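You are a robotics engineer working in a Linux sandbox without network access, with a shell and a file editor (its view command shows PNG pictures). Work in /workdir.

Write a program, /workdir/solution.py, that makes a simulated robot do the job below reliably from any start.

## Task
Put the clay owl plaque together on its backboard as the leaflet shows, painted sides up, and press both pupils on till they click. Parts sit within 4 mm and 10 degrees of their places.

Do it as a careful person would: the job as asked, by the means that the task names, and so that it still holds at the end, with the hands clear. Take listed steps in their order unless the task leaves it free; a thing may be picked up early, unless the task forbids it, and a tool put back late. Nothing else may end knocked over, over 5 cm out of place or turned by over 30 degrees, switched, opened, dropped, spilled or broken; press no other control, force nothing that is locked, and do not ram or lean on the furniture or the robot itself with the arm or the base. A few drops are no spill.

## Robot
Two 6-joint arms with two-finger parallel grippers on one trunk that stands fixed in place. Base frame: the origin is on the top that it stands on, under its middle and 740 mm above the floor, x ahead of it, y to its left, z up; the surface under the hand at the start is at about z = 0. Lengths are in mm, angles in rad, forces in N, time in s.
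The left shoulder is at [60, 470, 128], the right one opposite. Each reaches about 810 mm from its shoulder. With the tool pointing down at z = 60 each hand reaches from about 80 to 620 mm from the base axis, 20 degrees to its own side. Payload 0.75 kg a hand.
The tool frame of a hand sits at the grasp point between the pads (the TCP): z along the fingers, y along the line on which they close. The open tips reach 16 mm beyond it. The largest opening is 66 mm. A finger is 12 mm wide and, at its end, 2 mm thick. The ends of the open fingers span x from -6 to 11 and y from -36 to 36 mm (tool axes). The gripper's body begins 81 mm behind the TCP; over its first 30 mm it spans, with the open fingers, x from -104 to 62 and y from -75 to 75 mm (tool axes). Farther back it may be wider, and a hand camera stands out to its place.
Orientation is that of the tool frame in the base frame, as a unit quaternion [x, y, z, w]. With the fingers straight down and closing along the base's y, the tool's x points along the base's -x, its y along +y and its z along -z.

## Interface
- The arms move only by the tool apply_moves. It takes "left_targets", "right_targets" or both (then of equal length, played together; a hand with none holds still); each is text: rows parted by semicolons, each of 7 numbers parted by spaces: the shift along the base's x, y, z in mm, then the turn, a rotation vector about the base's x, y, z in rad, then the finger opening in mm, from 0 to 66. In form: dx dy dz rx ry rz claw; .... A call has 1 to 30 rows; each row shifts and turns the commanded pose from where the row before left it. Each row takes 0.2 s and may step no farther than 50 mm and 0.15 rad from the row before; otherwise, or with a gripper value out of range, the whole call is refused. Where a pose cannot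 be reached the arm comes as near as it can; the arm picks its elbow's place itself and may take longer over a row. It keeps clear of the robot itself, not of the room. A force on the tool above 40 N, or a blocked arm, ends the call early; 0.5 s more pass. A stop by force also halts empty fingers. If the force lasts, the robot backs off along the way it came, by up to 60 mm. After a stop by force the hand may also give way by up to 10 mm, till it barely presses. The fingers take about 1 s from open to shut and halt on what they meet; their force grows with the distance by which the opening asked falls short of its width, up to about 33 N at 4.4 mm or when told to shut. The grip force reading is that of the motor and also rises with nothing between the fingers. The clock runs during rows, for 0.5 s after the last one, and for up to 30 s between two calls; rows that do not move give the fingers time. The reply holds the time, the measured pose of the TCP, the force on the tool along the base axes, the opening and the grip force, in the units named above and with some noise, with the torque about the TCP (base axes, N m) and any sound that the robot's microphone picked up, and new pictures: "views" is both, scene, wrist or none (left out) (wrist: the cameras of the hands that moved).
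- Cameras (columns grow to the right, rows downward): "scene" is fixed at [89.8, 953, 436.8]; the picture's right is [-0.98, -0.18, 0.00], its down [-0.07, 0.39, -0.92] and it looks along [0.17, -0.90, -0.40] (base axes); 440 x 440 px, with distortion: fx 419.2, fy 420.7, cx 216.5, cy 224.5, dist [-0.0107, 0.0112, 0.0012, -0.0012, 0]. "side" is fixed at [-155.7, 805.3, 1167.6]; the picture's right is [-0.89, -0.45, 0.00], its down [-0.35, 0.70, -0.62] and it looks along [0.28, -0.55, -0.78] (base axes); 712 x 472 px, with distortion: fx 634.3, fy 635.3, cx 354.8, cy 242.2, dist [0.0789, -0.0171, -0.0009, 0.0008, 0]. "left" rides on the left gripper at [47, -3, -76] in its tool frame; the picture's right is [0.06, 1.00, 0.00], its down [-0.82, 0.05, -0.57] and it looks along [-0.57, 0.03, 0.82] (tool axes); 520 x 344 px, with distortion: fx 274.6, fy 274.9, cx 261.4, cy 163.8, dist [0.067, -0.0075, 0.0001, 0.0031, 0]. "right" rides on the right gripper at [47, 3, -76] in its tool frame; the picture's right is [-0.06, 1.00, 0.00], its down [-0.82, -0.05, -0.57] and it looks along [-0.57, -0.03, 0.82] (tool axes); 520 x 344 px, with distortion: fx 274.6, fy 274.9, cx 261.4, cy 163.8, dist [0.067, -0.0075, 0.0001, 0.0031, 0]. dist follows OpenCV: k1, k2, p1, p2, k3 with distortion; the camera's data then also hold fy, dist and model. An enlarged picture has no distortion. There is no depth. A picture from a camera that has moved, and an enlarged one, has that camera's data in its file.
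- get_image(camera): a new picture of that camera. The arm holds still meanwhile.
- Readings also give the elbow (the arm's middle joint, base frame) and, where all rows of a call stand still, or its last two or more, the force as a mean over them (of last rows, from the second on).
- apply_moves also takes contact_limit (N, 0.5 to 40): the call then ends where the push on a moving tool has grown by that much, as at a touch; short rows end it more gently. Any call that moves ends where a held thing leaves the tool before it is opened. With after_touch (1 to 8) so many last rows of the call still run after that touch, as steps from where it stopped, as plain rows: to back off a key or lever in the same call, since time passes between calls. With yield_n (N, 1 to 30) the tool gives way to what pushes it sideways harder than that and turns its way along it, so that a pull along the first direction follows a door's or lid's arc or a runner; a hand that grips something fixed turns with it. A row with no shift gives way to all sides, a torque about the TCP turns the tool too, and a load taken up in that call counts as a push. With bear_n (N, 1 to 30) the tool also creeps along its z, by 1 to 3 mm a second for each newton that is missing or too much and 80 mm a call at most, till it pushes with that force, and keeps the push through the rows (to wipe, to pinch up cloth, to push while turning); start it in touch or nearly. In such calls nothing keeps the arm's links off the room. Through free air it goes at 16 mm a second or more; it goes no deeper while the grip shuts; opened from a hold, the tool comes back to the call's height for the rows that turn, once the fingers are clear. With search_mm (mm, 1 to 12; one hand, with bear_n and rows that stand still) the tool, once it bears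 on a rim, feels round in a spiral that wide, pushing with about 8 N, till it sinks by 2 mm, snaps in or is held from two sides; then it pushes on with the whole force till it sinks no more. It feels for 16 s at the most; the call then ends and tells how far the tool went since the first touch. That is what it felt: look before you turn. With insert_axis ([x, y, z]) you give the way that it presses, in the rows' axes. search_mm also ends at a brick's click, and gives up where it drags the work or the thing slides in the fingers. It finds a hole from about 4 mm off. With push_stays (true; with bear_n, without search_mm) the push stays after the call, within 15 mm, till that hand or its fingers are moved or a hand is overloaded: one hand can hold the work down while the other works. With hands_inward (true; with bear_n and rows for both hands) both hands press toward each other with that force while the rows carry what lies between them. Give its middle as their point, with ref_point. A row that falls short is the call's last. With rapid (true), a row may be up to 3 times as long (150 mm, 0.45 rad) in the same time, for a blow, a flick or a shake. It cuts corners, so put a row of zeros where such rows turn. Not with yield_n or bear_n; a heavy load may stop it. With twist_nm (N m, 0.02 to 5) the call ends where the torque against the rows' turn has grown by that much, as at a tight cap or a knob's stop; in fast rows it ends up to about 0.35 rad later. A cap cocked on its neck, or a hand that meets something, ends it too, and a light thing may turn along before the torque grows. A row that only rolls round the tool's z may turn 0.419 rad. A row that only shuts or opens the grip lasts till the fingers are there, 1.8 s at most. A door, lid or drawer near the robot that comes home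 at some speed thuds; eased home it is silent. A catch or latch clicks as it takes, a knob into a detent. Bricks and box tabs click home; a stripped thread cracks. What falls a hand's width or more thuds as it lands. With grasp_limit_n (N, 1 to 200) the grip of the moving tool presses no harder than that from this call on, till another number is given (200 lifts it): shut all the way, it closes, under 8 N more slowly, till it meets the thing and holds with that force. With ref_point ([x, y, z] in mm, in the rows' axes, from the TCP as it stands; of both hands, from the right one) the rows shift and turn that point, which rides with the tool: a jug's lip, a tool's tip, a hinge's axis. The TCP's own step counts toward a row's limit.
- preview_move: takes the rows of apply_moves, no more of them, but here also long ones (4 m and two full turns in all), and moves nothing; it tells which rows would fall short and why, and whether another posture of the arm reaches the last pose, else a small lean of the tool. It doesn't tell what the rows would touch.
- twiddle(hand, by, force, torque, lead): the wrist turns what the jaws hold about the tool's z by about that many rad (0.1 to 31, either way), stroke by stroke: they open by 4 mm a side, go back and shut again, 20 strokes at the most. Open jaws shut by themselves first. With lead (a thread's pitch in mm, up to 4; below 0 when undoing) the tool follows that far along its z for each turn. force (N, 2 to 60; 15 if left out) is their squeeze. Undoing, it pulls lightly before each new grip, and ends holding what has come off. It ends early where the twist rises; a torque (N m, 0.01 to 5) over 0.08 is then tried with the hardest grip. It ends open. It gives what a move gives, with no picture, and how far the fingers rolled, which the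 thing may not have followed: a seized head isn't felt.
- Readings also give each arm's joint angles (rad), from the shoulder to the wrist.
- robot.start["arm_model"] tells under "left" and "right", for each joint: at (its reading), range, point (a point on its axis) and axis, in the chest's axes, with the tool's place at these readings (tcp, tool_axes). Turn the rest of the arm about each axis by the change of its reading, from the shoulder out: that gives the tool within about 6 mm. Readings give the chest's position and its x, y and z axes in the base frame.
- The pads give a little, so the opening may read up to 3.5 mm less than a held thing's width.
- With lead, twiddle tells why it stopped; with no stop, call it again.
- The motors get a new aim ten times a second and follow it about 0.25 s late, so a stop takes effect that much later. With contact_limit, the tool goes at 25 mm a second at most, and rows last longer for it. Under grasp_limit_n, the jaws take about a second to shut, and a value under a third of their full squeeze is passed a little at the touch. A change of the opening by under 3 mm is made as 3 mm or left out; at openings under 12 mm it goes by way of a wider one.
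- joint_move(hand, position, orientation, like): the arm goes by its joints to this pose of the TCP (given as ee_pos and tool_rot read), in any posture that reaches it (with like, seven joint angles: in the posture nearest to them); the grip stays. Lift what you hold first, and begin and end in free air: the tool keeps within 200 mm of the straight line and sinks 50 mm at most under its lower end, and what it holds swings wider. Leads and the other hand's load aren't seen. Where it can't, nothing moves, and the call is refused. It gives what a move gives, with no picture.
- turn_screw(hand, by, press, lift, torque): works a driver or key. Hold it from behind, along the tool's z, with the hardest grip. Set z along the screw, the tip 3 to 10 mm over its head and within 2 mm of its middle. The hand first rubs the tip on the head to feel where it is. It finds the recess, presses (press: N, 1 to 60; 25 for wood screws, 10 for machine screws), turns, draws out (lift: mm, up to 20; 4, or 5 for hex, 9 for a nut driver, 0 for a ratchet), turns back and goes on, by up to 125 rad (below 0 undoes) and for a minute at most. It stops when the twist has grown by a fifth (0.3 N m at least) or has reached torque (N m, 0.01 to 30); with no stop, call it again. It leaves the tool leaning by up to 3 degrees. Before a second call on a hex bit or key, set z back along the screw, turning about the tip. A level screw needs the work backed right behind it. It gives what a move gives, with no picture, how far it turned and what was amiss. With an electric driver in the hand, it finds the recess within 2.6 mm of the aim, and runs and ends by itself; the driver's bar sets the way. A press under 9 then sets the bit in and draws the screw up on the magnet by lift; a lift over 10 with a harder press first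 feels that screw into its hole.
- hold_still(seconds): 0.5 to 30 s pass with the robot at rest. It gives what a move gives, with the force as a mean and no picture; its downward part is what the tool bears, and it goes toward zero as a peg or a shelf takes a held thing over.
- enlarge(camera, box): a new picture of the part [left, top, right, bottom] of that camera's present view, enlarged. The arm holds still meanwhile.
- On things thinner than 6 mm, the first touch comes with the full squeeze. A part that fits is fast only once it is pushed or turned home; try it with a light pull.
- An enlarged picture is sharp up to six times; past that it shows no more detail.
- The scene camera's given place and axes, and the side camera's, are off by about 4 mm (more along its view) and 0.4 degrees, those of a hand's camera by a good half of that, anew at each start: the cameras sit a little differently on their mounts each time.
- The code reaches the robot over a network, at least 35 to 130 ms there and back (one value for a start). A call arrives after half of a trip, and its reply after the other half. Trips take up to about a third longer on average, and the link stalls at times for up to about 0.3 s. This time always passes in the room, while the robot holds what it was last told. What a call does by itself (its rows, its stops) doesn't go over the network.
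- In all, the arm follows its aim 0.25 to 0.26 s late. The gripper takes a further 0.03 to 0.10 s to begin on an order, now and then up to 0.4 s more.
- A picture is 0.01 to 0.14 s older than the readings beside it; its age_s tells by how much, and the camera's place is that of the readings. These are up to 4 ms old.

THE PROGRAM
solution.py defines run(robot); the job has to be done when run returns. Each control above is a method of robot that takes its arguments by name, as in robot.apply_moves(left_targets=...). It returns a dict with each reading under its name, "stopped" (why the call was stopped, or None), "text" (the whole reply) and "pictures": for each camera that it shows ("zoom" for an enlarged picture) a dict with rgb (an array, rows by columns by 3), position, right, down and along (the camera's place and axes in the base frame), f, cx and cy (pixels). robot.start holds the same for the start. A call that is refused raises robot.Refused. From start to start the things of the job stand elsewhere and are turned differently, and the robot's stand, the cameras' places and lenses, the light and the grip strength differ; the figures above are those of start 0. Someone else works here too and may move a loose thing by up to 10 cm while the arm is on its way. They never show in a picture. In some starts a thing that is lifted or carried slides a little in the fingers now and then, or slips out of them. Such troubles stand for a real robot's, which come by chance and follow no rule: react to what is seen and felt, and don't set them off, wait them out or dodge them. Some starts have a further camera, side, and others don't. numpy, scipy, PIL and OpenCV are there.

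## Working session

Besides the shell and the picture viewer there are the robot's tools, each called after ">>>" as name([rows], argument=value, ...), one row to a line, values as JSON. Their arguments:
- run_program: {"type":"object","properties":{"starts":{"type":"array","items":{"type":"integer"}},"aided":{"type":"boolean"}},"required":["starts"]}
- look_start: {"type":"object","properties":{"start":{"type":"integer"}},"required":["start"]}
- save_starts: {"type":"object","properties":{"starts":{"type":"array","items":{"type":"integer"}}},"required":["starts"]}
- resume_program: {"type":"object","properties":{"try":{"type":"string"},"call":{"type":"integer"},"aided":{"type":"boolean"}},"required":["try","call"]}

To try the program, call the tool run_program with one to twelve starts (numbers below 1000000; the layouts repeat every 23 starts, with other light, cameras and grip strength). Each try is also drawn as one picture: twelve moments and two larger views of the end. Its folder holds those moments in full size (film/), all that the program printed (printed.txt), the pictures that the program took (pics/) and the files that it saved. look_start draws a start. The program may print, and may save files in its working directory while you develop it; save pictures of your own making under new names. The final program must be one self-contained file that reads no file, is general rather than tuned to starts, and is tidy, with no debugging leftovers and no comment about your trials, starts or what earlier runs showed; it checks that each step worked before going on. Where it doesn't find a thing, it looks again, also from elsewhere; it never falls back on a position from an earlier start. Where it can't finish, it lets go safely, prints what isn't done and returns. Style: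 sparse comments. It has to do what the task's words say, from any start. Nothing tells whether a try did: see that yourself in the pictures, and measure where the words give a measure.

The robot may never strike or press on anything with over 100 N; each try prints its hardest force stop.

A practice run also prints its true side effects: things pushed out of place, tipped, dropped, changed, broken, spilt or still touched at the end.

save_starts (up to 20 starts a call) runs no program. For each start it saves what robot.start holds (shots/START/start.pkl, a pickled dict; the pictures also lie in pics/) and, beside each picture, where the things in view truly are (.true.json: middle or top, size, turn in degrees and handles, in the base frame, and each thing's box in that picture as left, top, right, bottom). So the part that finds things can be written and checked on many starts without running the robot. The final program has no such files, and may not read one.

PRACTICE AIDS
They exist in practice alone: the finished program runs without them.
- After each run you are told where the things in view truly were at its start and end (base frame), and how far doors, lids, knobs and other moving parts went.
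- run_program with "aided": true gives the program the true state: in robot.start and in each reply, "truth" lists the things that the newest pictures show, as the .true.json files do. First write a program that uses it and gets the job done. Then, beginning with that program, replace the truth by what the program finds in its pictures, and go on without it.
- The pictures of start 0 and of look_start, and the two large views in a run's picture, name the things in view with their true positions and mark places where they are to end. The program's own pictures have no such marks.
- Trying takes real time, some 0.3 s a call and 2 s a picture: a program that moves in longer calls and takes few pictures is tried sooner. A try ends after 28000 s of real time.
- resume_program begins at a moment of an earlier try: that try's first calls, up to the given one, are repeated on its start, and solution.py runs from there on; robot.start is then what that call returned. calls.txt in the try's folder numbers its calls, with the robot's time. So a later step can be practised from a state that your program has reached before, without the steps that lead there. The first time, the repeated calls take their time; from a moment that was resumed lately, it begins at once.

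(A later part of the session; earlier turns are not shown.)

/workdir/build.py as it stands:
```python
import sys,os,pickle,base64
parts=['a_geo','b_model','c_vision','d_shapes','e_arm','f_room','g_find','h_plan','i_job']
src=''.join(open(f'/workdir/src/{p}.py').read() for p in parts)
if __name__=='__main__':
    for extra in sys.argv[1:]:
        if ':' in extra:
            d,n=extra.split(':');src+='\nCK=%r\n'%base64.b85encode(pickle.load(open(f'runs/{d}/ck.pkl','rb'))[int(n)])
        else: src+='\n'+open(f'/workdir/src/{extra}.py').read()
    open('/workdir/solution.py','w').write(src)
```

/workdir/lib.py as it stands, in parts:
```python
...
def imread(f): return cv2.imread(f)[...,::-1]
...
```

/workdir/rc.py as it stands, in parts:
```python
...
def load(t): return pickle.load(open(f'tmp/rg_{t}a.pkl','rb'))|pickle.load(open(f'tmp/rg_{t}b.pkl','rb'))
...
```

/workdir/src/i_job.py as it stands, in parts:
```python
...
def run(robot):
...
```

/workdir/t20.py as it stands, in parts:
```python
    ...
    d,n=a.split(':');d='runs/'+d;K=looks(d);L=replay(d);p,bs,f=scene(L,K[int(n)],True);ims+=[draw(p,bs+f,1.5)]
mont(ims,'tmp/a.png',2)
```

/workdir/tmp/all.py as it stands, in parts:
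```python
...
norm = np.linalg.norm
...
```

View /workdir/tmp/a1.png

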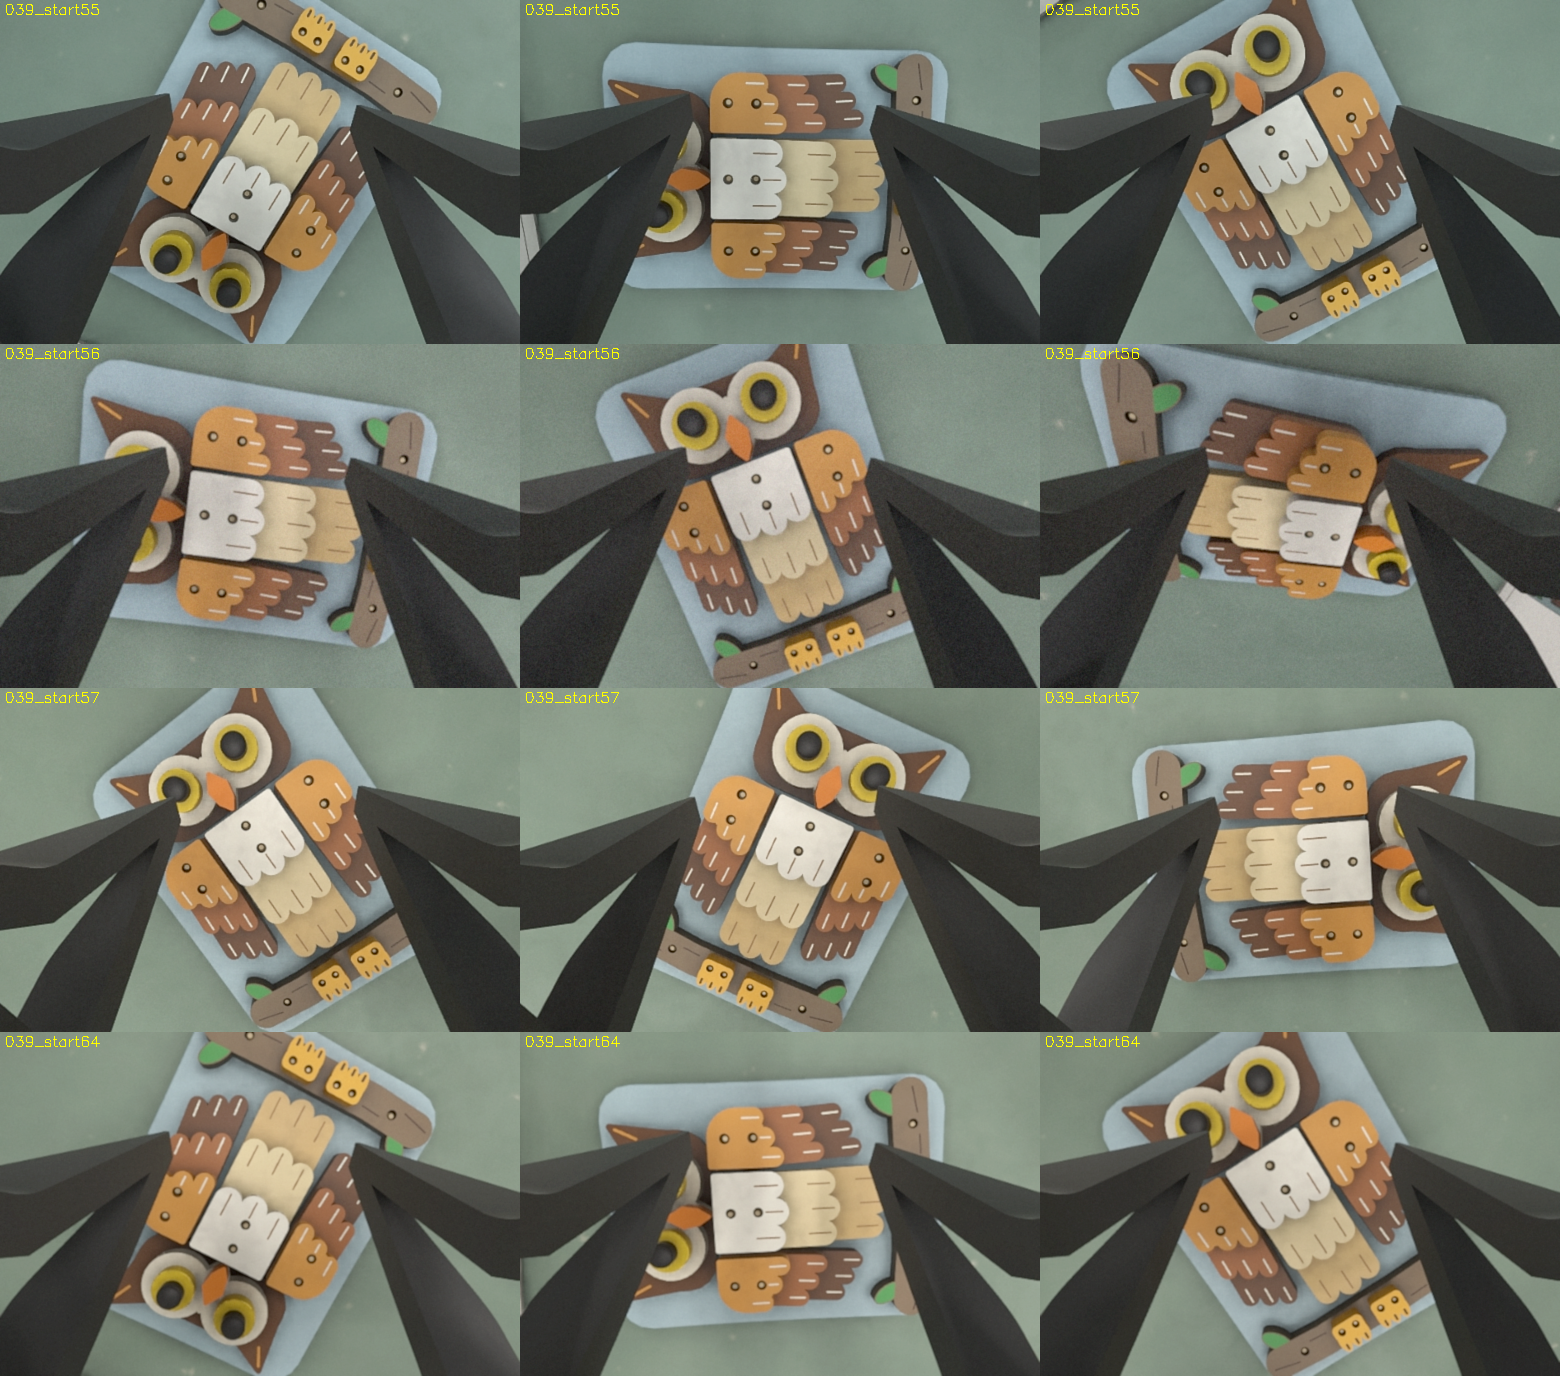

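View /workdir/tmp/a2.png

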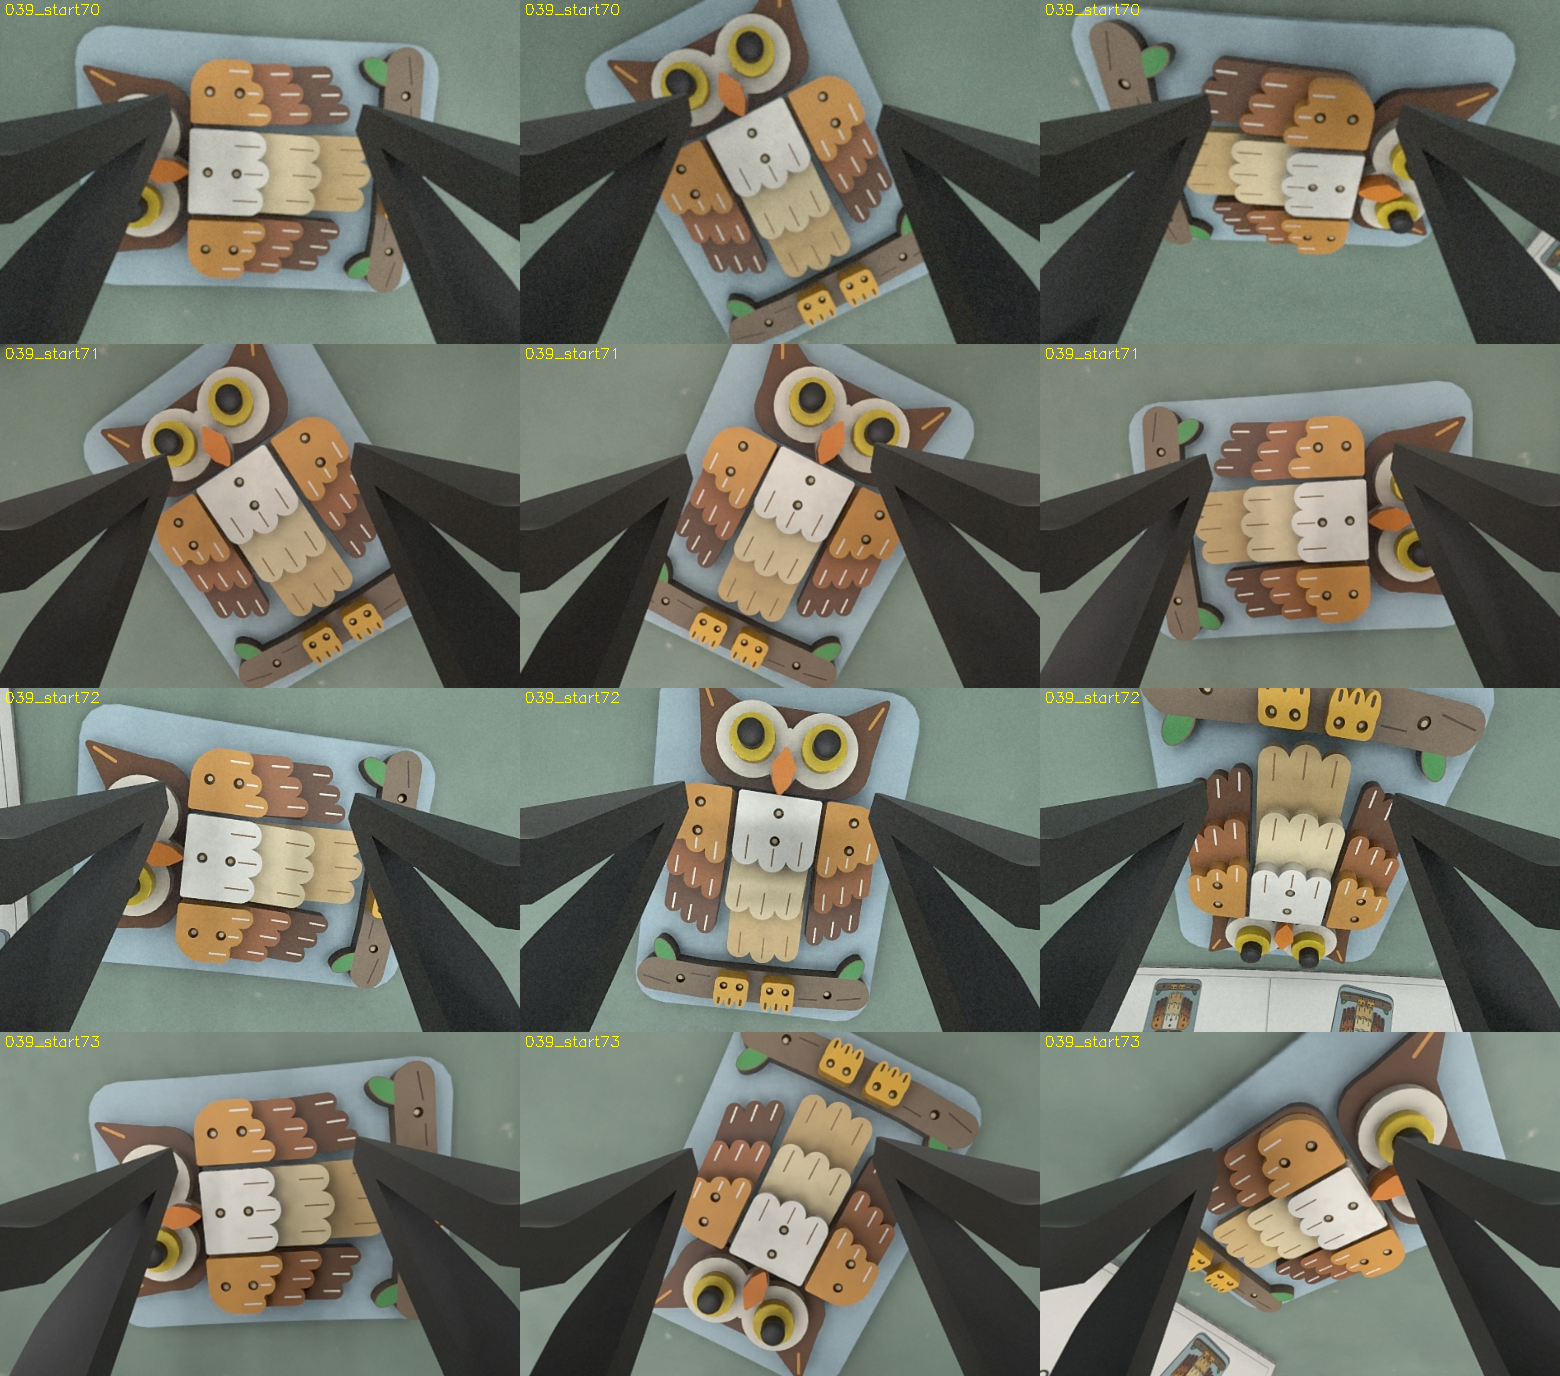

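```bash
cd /workdir && cat > seq.py <<'E'
# seq.py run... : one letter per picture from the camera's place (table/board, high/low) to spot extra takes
import sys,glob,json,numpy as np
for d in sys.argv[1:]:
    fs=[f for f in sorted(glob.glob(d+'/pics/*.json'),key=lambda f:int(f.split('/')[-1].split('_')[0])) if not f.split('/')[-1].startswith('000')]
    P=[]
    for f in fs:
        j=json.load(open(f));p,a,dn=(np.array(j[k]) for k in('position','along','down'))
        # tool axes from camera axes
        z=0.82*a-0.57*dn; x=-0.57*a-0.82*dn
        P.append(p-47*x+76*z)
    P=np.array(P);end=P[-3:].mean(0)
    segs=[];cur=[0]
    for i in range(1,len(P)):
        if np.linalg.norm(P[i,:2]-P[i-1,:2])>75 or fs[i].split('_')[-1]!=fs[i-1].split('_')[-1]: segs.append(cur);cur=[i]
        else: cur.append(i)
    segs.append(cur)
    print(d,' '.join((('T' if P[s,2].min()<55 and P[s[-1],2]<60 else 'm' if P[s,2].min()<95 else '.')+(str(len(s)) if P[s,2].min()<95 else '')+('@'+fs[s[0]].split('/')[-1].split('_')[0] if len(s) not in(3,4) and P[s,2].min()<95 else '')) for s in segs))
E
python3 seq.py runs/038_* runs/039_*
```

```text
runs/038_start39 . . . . . . . . . . . . . . . T3 T1@075 T3 m4 T3 m1@138 . . m1@150 . . T4 m4 T3 m4 . T3 T1@270 m1@281 . T3 T1@303 T3 m4 T3 m5@360 T3 m4 T3 m4 T3 m4 T3 m4 T3 m4 T3 m4 T5@586 T1@615 T3 m4 T3 m4 T3 m4 T3 m4 T3 m4 T3 m4 T3 m6@832 T3 m6@886 .
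runs/038_start40 . . . . . . . . . . . . . . T3 m4 T3 m6@113 T3 m4 T6@184 m4 T3 m4 T3 m4 T3 m4 T3 m4 T3 m4 T4 m4 T3 m4 T3 m4 T3 m4 T3 m4 T7@586 m6@632 T3 m4 T3 m4 T3 m6@738 T3 m9@785
runs/038_start42 . . . . . . . . . . . . . T6@063 m4 T3 m5@137 T3 m4 T3 m4 T3 m4 T3 m4 T3 m4 T3 m4 m1@377 T3 m4 T3 m4 T3 m4 T3 m4 T3 m4 T3 m4 T3 m4 T3 m6@620 T3 m4 T3 m4 m2@717 T3 m4 m2@773 .
runs/038_start43 . . . . . . . . . . . . . . . T3 m4 T3 m4 T3 m4 T3 m4 T3 m4 T3 m4 T3 m4 T3 m4 T3 m4 T3 . T3 m4 T3 m4 T6@475 m4 T3 m4 T3 m4 T5@594 T1@619 T3 m4 T3 m4 T3 m4 T3 m4 m2@758 T3 m4 m2@804 .
runs/038_start44 . . . . . . . . . . . . . T3 m4 T3 m4 T3 m4 T3 m4 T3 m4 T3 m4 T3 m4 T3 m4 T3 m4 T3 m4 T3 m4 T3 m4 T3 m4 T3 m4 T3 m4 T3 m4 T3 m4 T3 m4 T5@668 m8@706 .
runs/038_start45 . . . . . . . . . . . . . . . . T3 m4 T3 m4 T3 m4 T3 m4 T3 m4 T3 m4 T3 T4 m4 T3 m4 T3 m6@399 T3 m4 T3 m4 T3 m4 T3 m4 T3 m4 T3 m4 T3 m4 T3 m4 T3 m4 m2@729 T3 m4 m2@783 .
runs/039_start55 . . . . . . . . . . . . . T3 m4 T3 m4 T3 m4 T3 m4 T3 m4 T2@249 . T3 m4 T3 m4 T3 m4 T3 m4 T3 m4 T3 m4 T3 m4 T3 m4 T3 m4 T3 m4 T3 m4 T3 m5@633 T3 m4 m2@699 T3 m4 m2@754 .
runs/039_start56 . . . . . . . . . . . . T3 m4 T3 m4 T3 m4 T3 m4 T3 m4 T3 m4 T3 m4 T3 m4 T3 m4 T3 m4 T3 m4 T3 m4 T3 m4 T3 m4 T3 m8@538 T4 m4 T3 m4 T3 m4 T3 m4 T3 m6@736 . .
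runs/039_start57 . . . . . . . . . . . . T3 m4 T3 m4 T3 m4 T3 m4 T3 m8@217 T3 m4 T5@309 m4 T3 m4 T3 m4 T3 m4 T3 m4 T3 m4 T2@522 . T5@532 m4 T4 m4 T3 m4 T3 m6@654 T3 m4 T3 m6@744 T3 m11@792
runs/039_start64 . . . . . . . . . . . T3 m4 T3 m4 T3 m4 T3 m4 T3 m4 T5@241 m4 T3 m4 T3 m4 T4 m4 T3 m4 T3 m4 T4 m4 T3 m4 T3 m4 T3 m4 T3 m4 T3 m4 T3 m2@656 T6@664 m4 m2@720 T3 m4 m2@763 .
runs/039_start70 . . . . . . . . . . . T3 m4 T3 m5@100 T3 m4 T3 m4 T3 m4 T3 m4 T3 m4 T3 m4 T3 m4 T3 m4 T3 m4 T3 m4 T3 m4 T3 m4 T3 m1@566 T4 m4 T3 m4 T3 m4 T3 m6@691 T3 m4 m2@757 . .
runs/039_start71 . . . . . . . . . . . . . T3 m4 T3 m4 T3 m4 T3 m4 T2@205 . T3 m4 T3 m4 T3 m4 T3 T1@337 T3 m4 T3 m4 T3 m4 T3 m4 T3 m4 T3 m4 T3 m4 T3 m5@615 T3 m4 T3 m4 T3 T11@719 m11@784
runs/039_start72 . . . . . . . . . . . T3 m4 T3 m4 T3 m4 T3 m4 T3 m4 T3 m4 T3 m4 T3 m4 m1@336 T3 m4 . T3 m4 T3 m4 T3 m4 T3 T4 m4 T3 m4 T3 m4 T3 m4 T3 T1@637 T3 m4 T3 m4 m2@724 T3 m4 m2@789 . .
runs/039_start73 . . . . . . . . . . . . . T3 m4 T3 T1@107 T3 m4 T3 m4 T3 m4 T3 m5@246 T3 m4 T3 m4 T3 m4 T3 m4 T3 T1@421 T3 m4 T3 m4 T3 m4 T3 T1@548 T3 m4 T3 m4 T3 m4 T3 m4 T3 m4 T3 m6@726 T3 m6@778 . .
```

```bash
cd /workdir && cat > sheet.py <<'E'
# sheet.py RUN:from:to ... : small pictures of a span of calls, each span from a new row
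import sys,glob,cv2,numpy as np
W,H,C=195,129,9;rows=[]
for a in sys.argv[1:]:
    d,n0,n1=a.split(':');ims=[]
    for f in sorted(glob.glob(f'runs/{d}/pics/*.png'),key=lambda f:int(f.split('/')[-1].split('_')[0])):
        n=int(f.split('/')[-1].split('_')[0])
        if int(n0)<=n<=int(n1):
            im=cv2.resize((255*(cv2.imread(f)/255)**.75).astype('u1'),(W,H),interpolation=cv2.INTER_AREA)
            cv2.putText(im,f'{d[9:]}:{n}',(3,12),0,.42,(0,255,255));ims.append(im)
    ims+=[np.zeros((H,W,3),'u1')]*(-len(ims)%C)
    rows+=[np.hstack(ims[i:i+C]) for i in range(0,len(ims),C)]
cv2.imwrite('tmp/a.png',np.vstack(rows))
E
python3 sheet.py 038_start39:115:185 038_start39:262:305 038_start43:375:430 039_start64:635:700 039_start70:548:600 039_start71:700:790 039_start57:510:560; python3 - <<'E'
import cv2;print(cv2.imread('/workdir/tmp/a.png').shape)
E
```

```text
(1677, 1755, 3)
```

View /workdir/tmp/a.png

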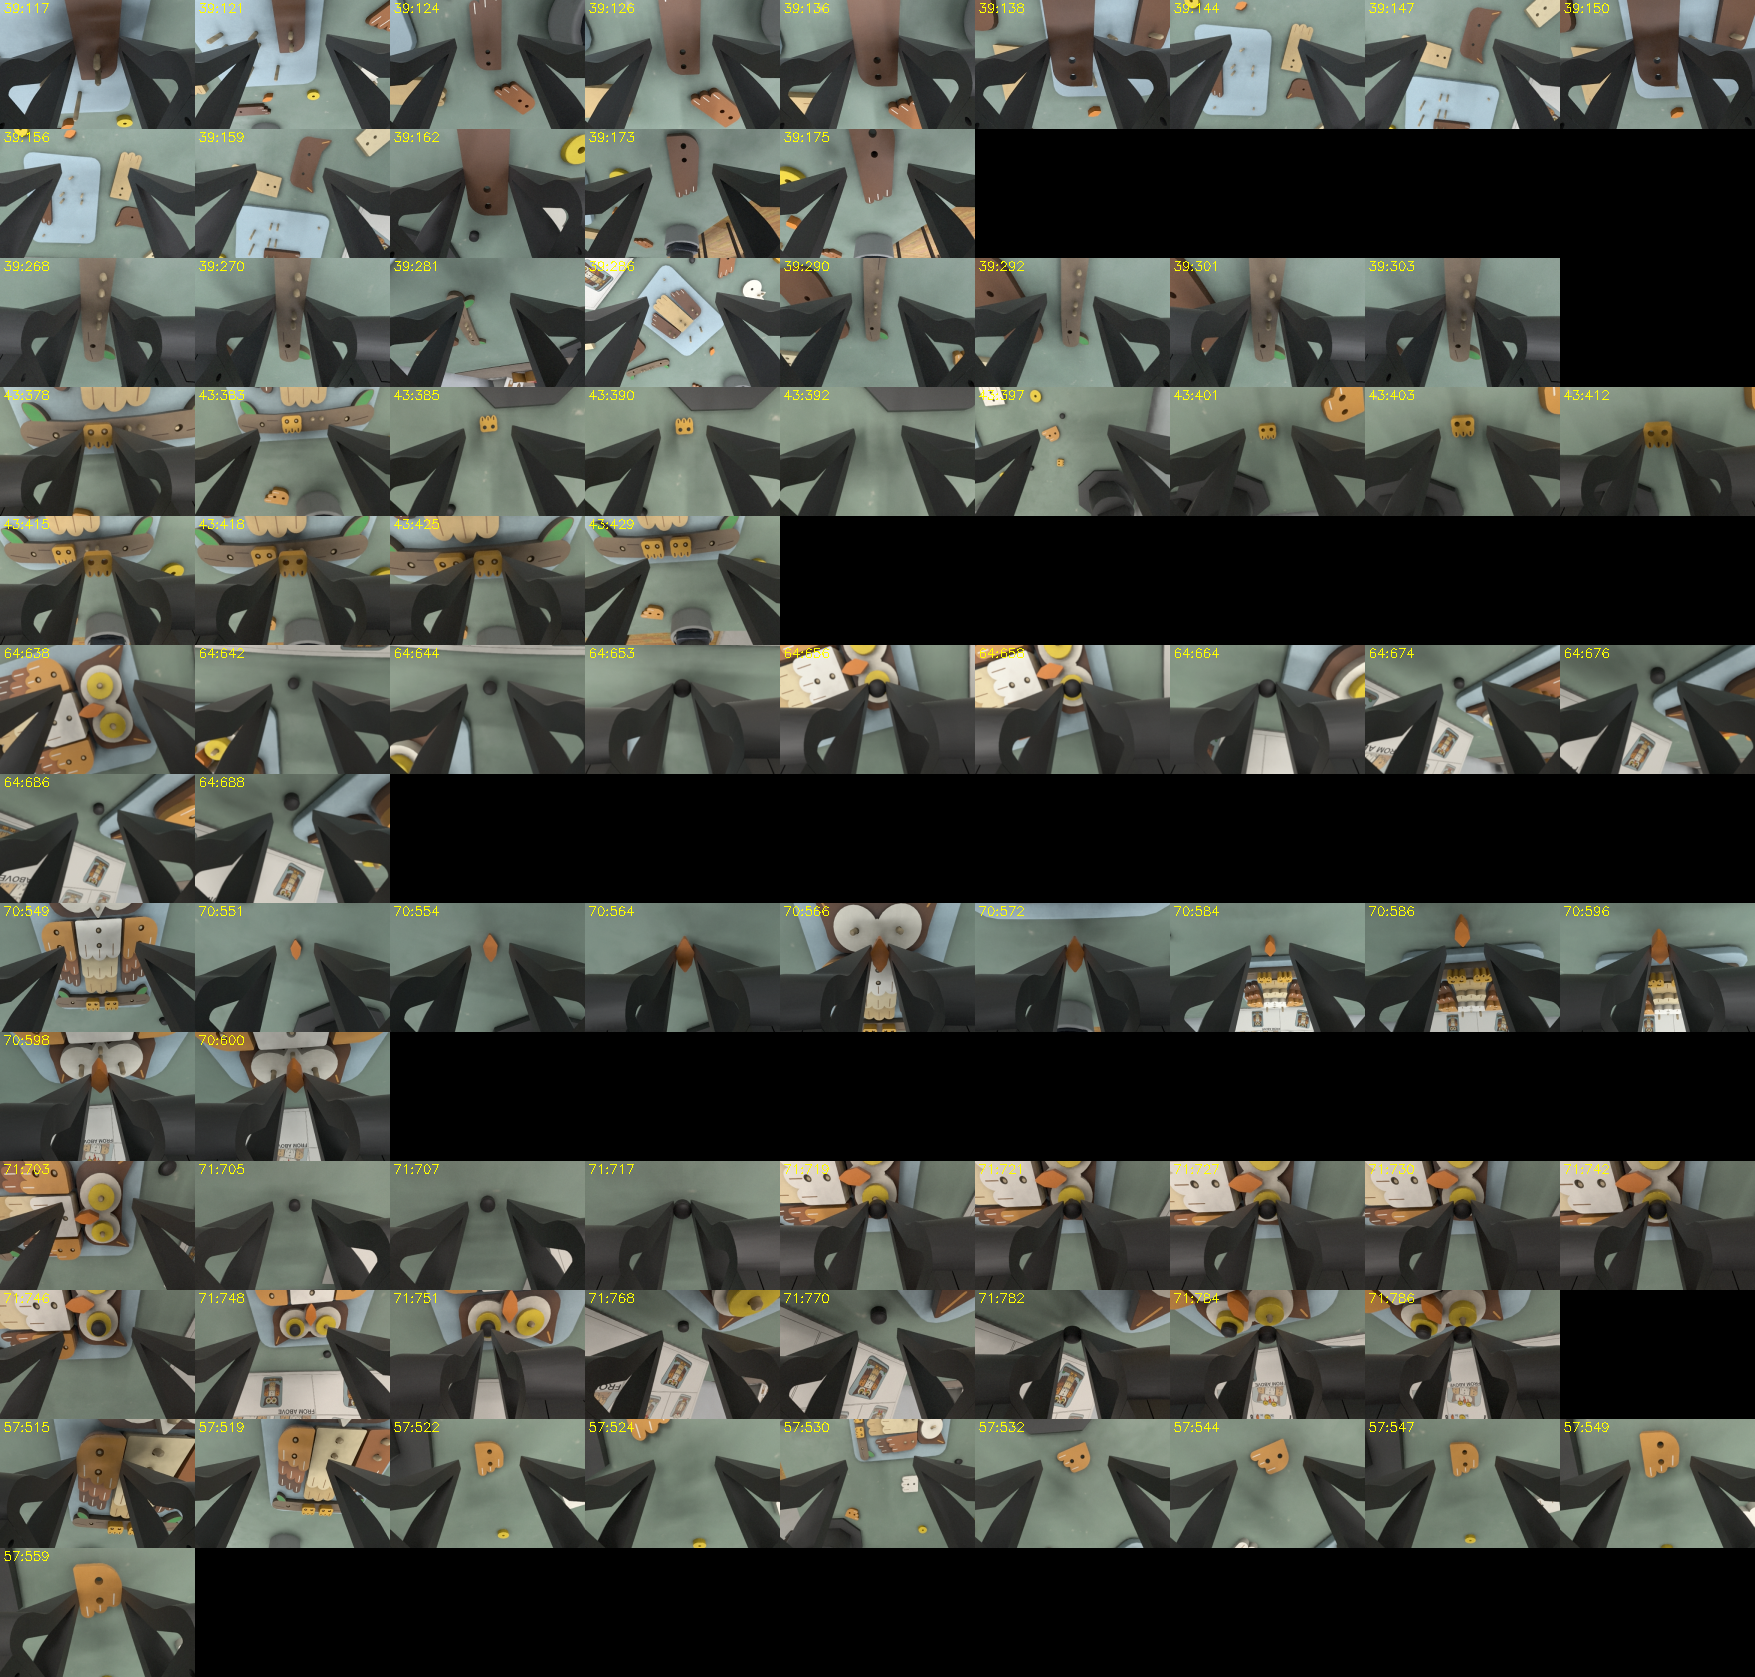

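```bash
cd /workdir && python3 sheet.py 038_start39:584:640 038_start40:182:225 038_start40:584:665 038_start42:60:100 038_start43:473:510 038_start43:592:640 039_start56:536:590 039_start57:215:250 039_start57:307:340 039_start57:790:850 039_start64:239:275; cp tmp/a.png tmp/a1.png; python3 - <<'E'
import cv2,numpy as np,glob
fs=[glob.glob(f'/workdir/runs/038_start39/pics/{n:03d}_*.png')[0] for n in (270,281,286,290)]
cv2.imwrite('/workdir/tmp/a2.png',np.vstack([np.hstack([cv2.imread(f) for f in fs[i:i+2]]) for i in (0,2)]))
E
sed -n 255,280p runs/038_start39/calls.txt | tr '\n' ';'
```

```text
255 492.2 s apply_moves;256 493.4 s apply_moves;257 494.5 s apply_moves;258 495.9 s apply_moves;259 497.6 s apply_moves;260 498.4 s apply_moves;261 502.5 s apply_moves;262 503.3 s apply_moves;263 504.8 s apply_moves;264 506.1 s apply_moves;265 507.3 s apply_moves;266 508.4 s apply_moves;267 509.6 s apply_moves;268 510.7 s apply_moves;269 512.7 s apply_moves;270 516.3 s apply_moves;271 521.9 s apply_moves;272 522.6 s apply_moves;273 525.2 s apply_moves;274 525.9 s apply_moves;275 527.2 s apply_moves;276 528.3 s apply_moves;277 529.6 s apply_moves;278 530.8 s apply_moves;279 531.9 s apply_moves;280 533.1 s apply_moves;
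```

View /workdir/tmp/a1.png

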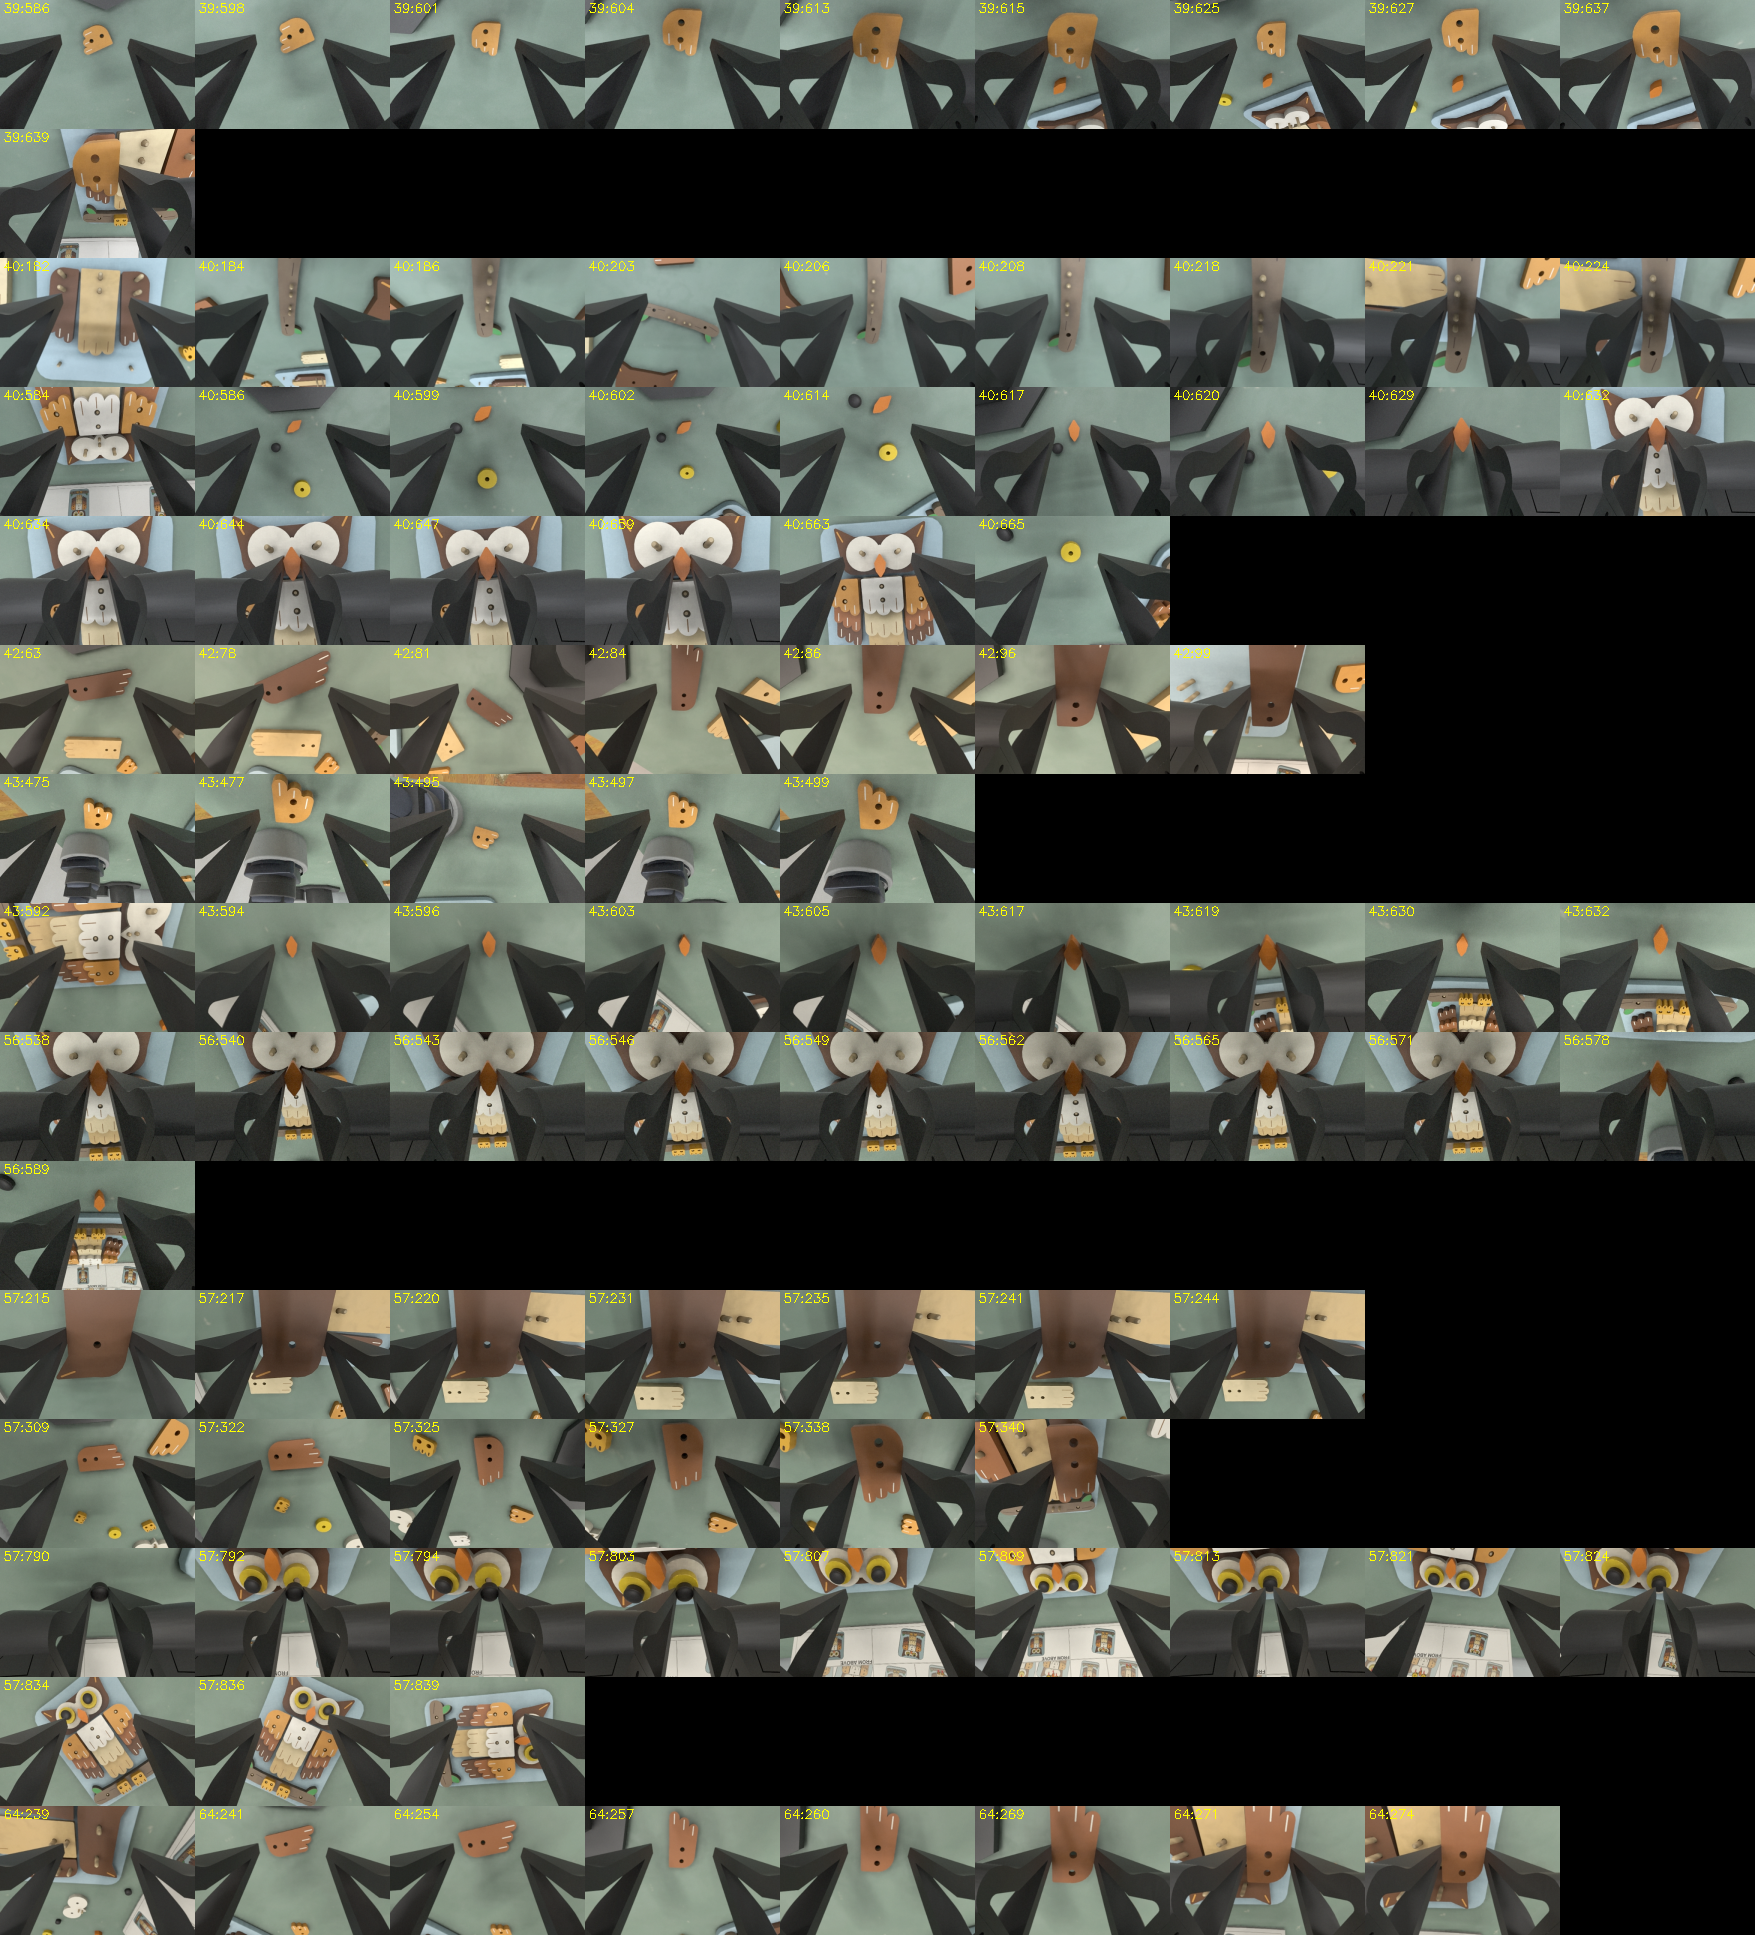

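View /workdir/tmp/a2.png

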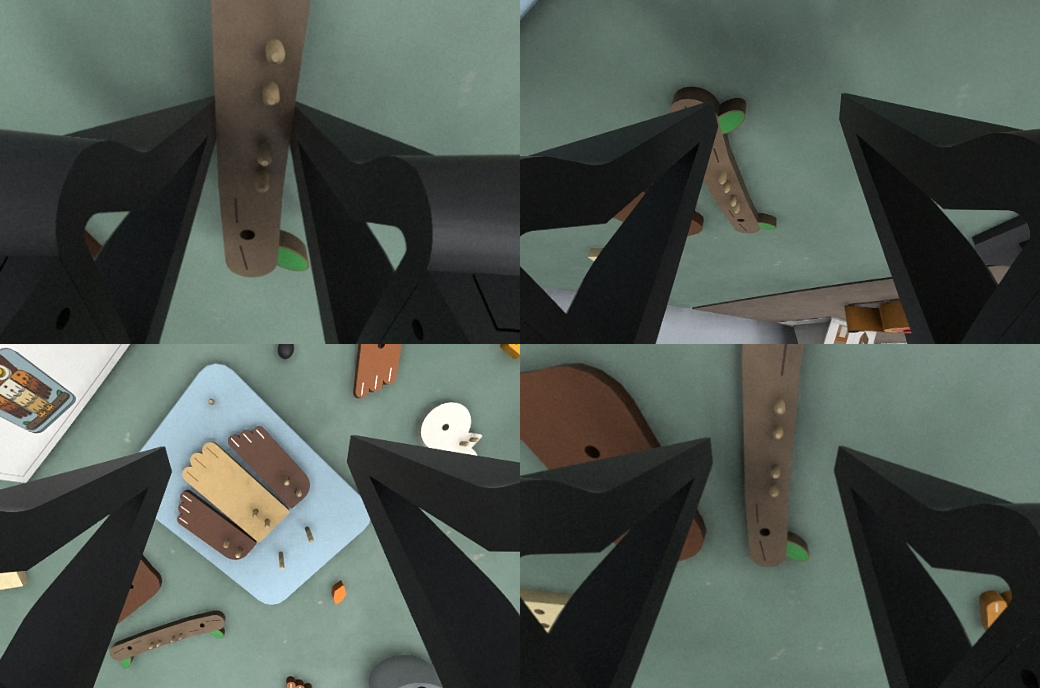

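```bash
cd /workdir && cp solution.py old/final_038.py && python3 build.py dev && cat st.py && wc -l solution.py
```

```text
# summary of runs: only what is out of the ordinary
import sys,re,numpy as np
for d in sys.argv[1:]:
    print('##',d);seat='';tries=0;out=[];prev=None
    def put(l):
        global prev
        k=re.sub(r'^\d+','',l)
        if k!=prev: print('  ',l[:130])
        prev=k
    for l in open(d+'/say.txt'):
        l=' '.join(l.split());n=l.split()[0] if l else ''
        if '== seat' in l: seat=' '.join(l.split()[4:-2]);tries=0;continue
        m=re.match(r'(\d+) (hold|seated|sunk \w+ drop \S+) \[(.*)\] (\S+) ?([\d.]*)',l)
        if m:
            v=np.array(m[3].split(),float);nv=np.linalg.norm
            if m[2]=='hold' and (nv(v[:3])>2 or nv(v[3:])>6 or float(m[5])<0.75): put(f'{l} {seat}')
            if m[2]=='seated' and (nv(v[:2])>1.7 or abs(v[2])>(3 if seat=='pupil' else 1.6) or nv(v[3:5])>3 or float(m[5])<0.65): put(f'{l} {seat}')
            if m[2][:4]=='sunk':
                tries+=1
                if 'False' in l and v[2]-float(m[2].split()[-1])>3: put(f'{l} {seat}')
        elif re.search('SETBACK|dropped|drag|stray|Traceback|Error|hunt|pulse|adopt|tumble',l): put(f'{l[:90]} | {seat}')
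2120 solution.py
```

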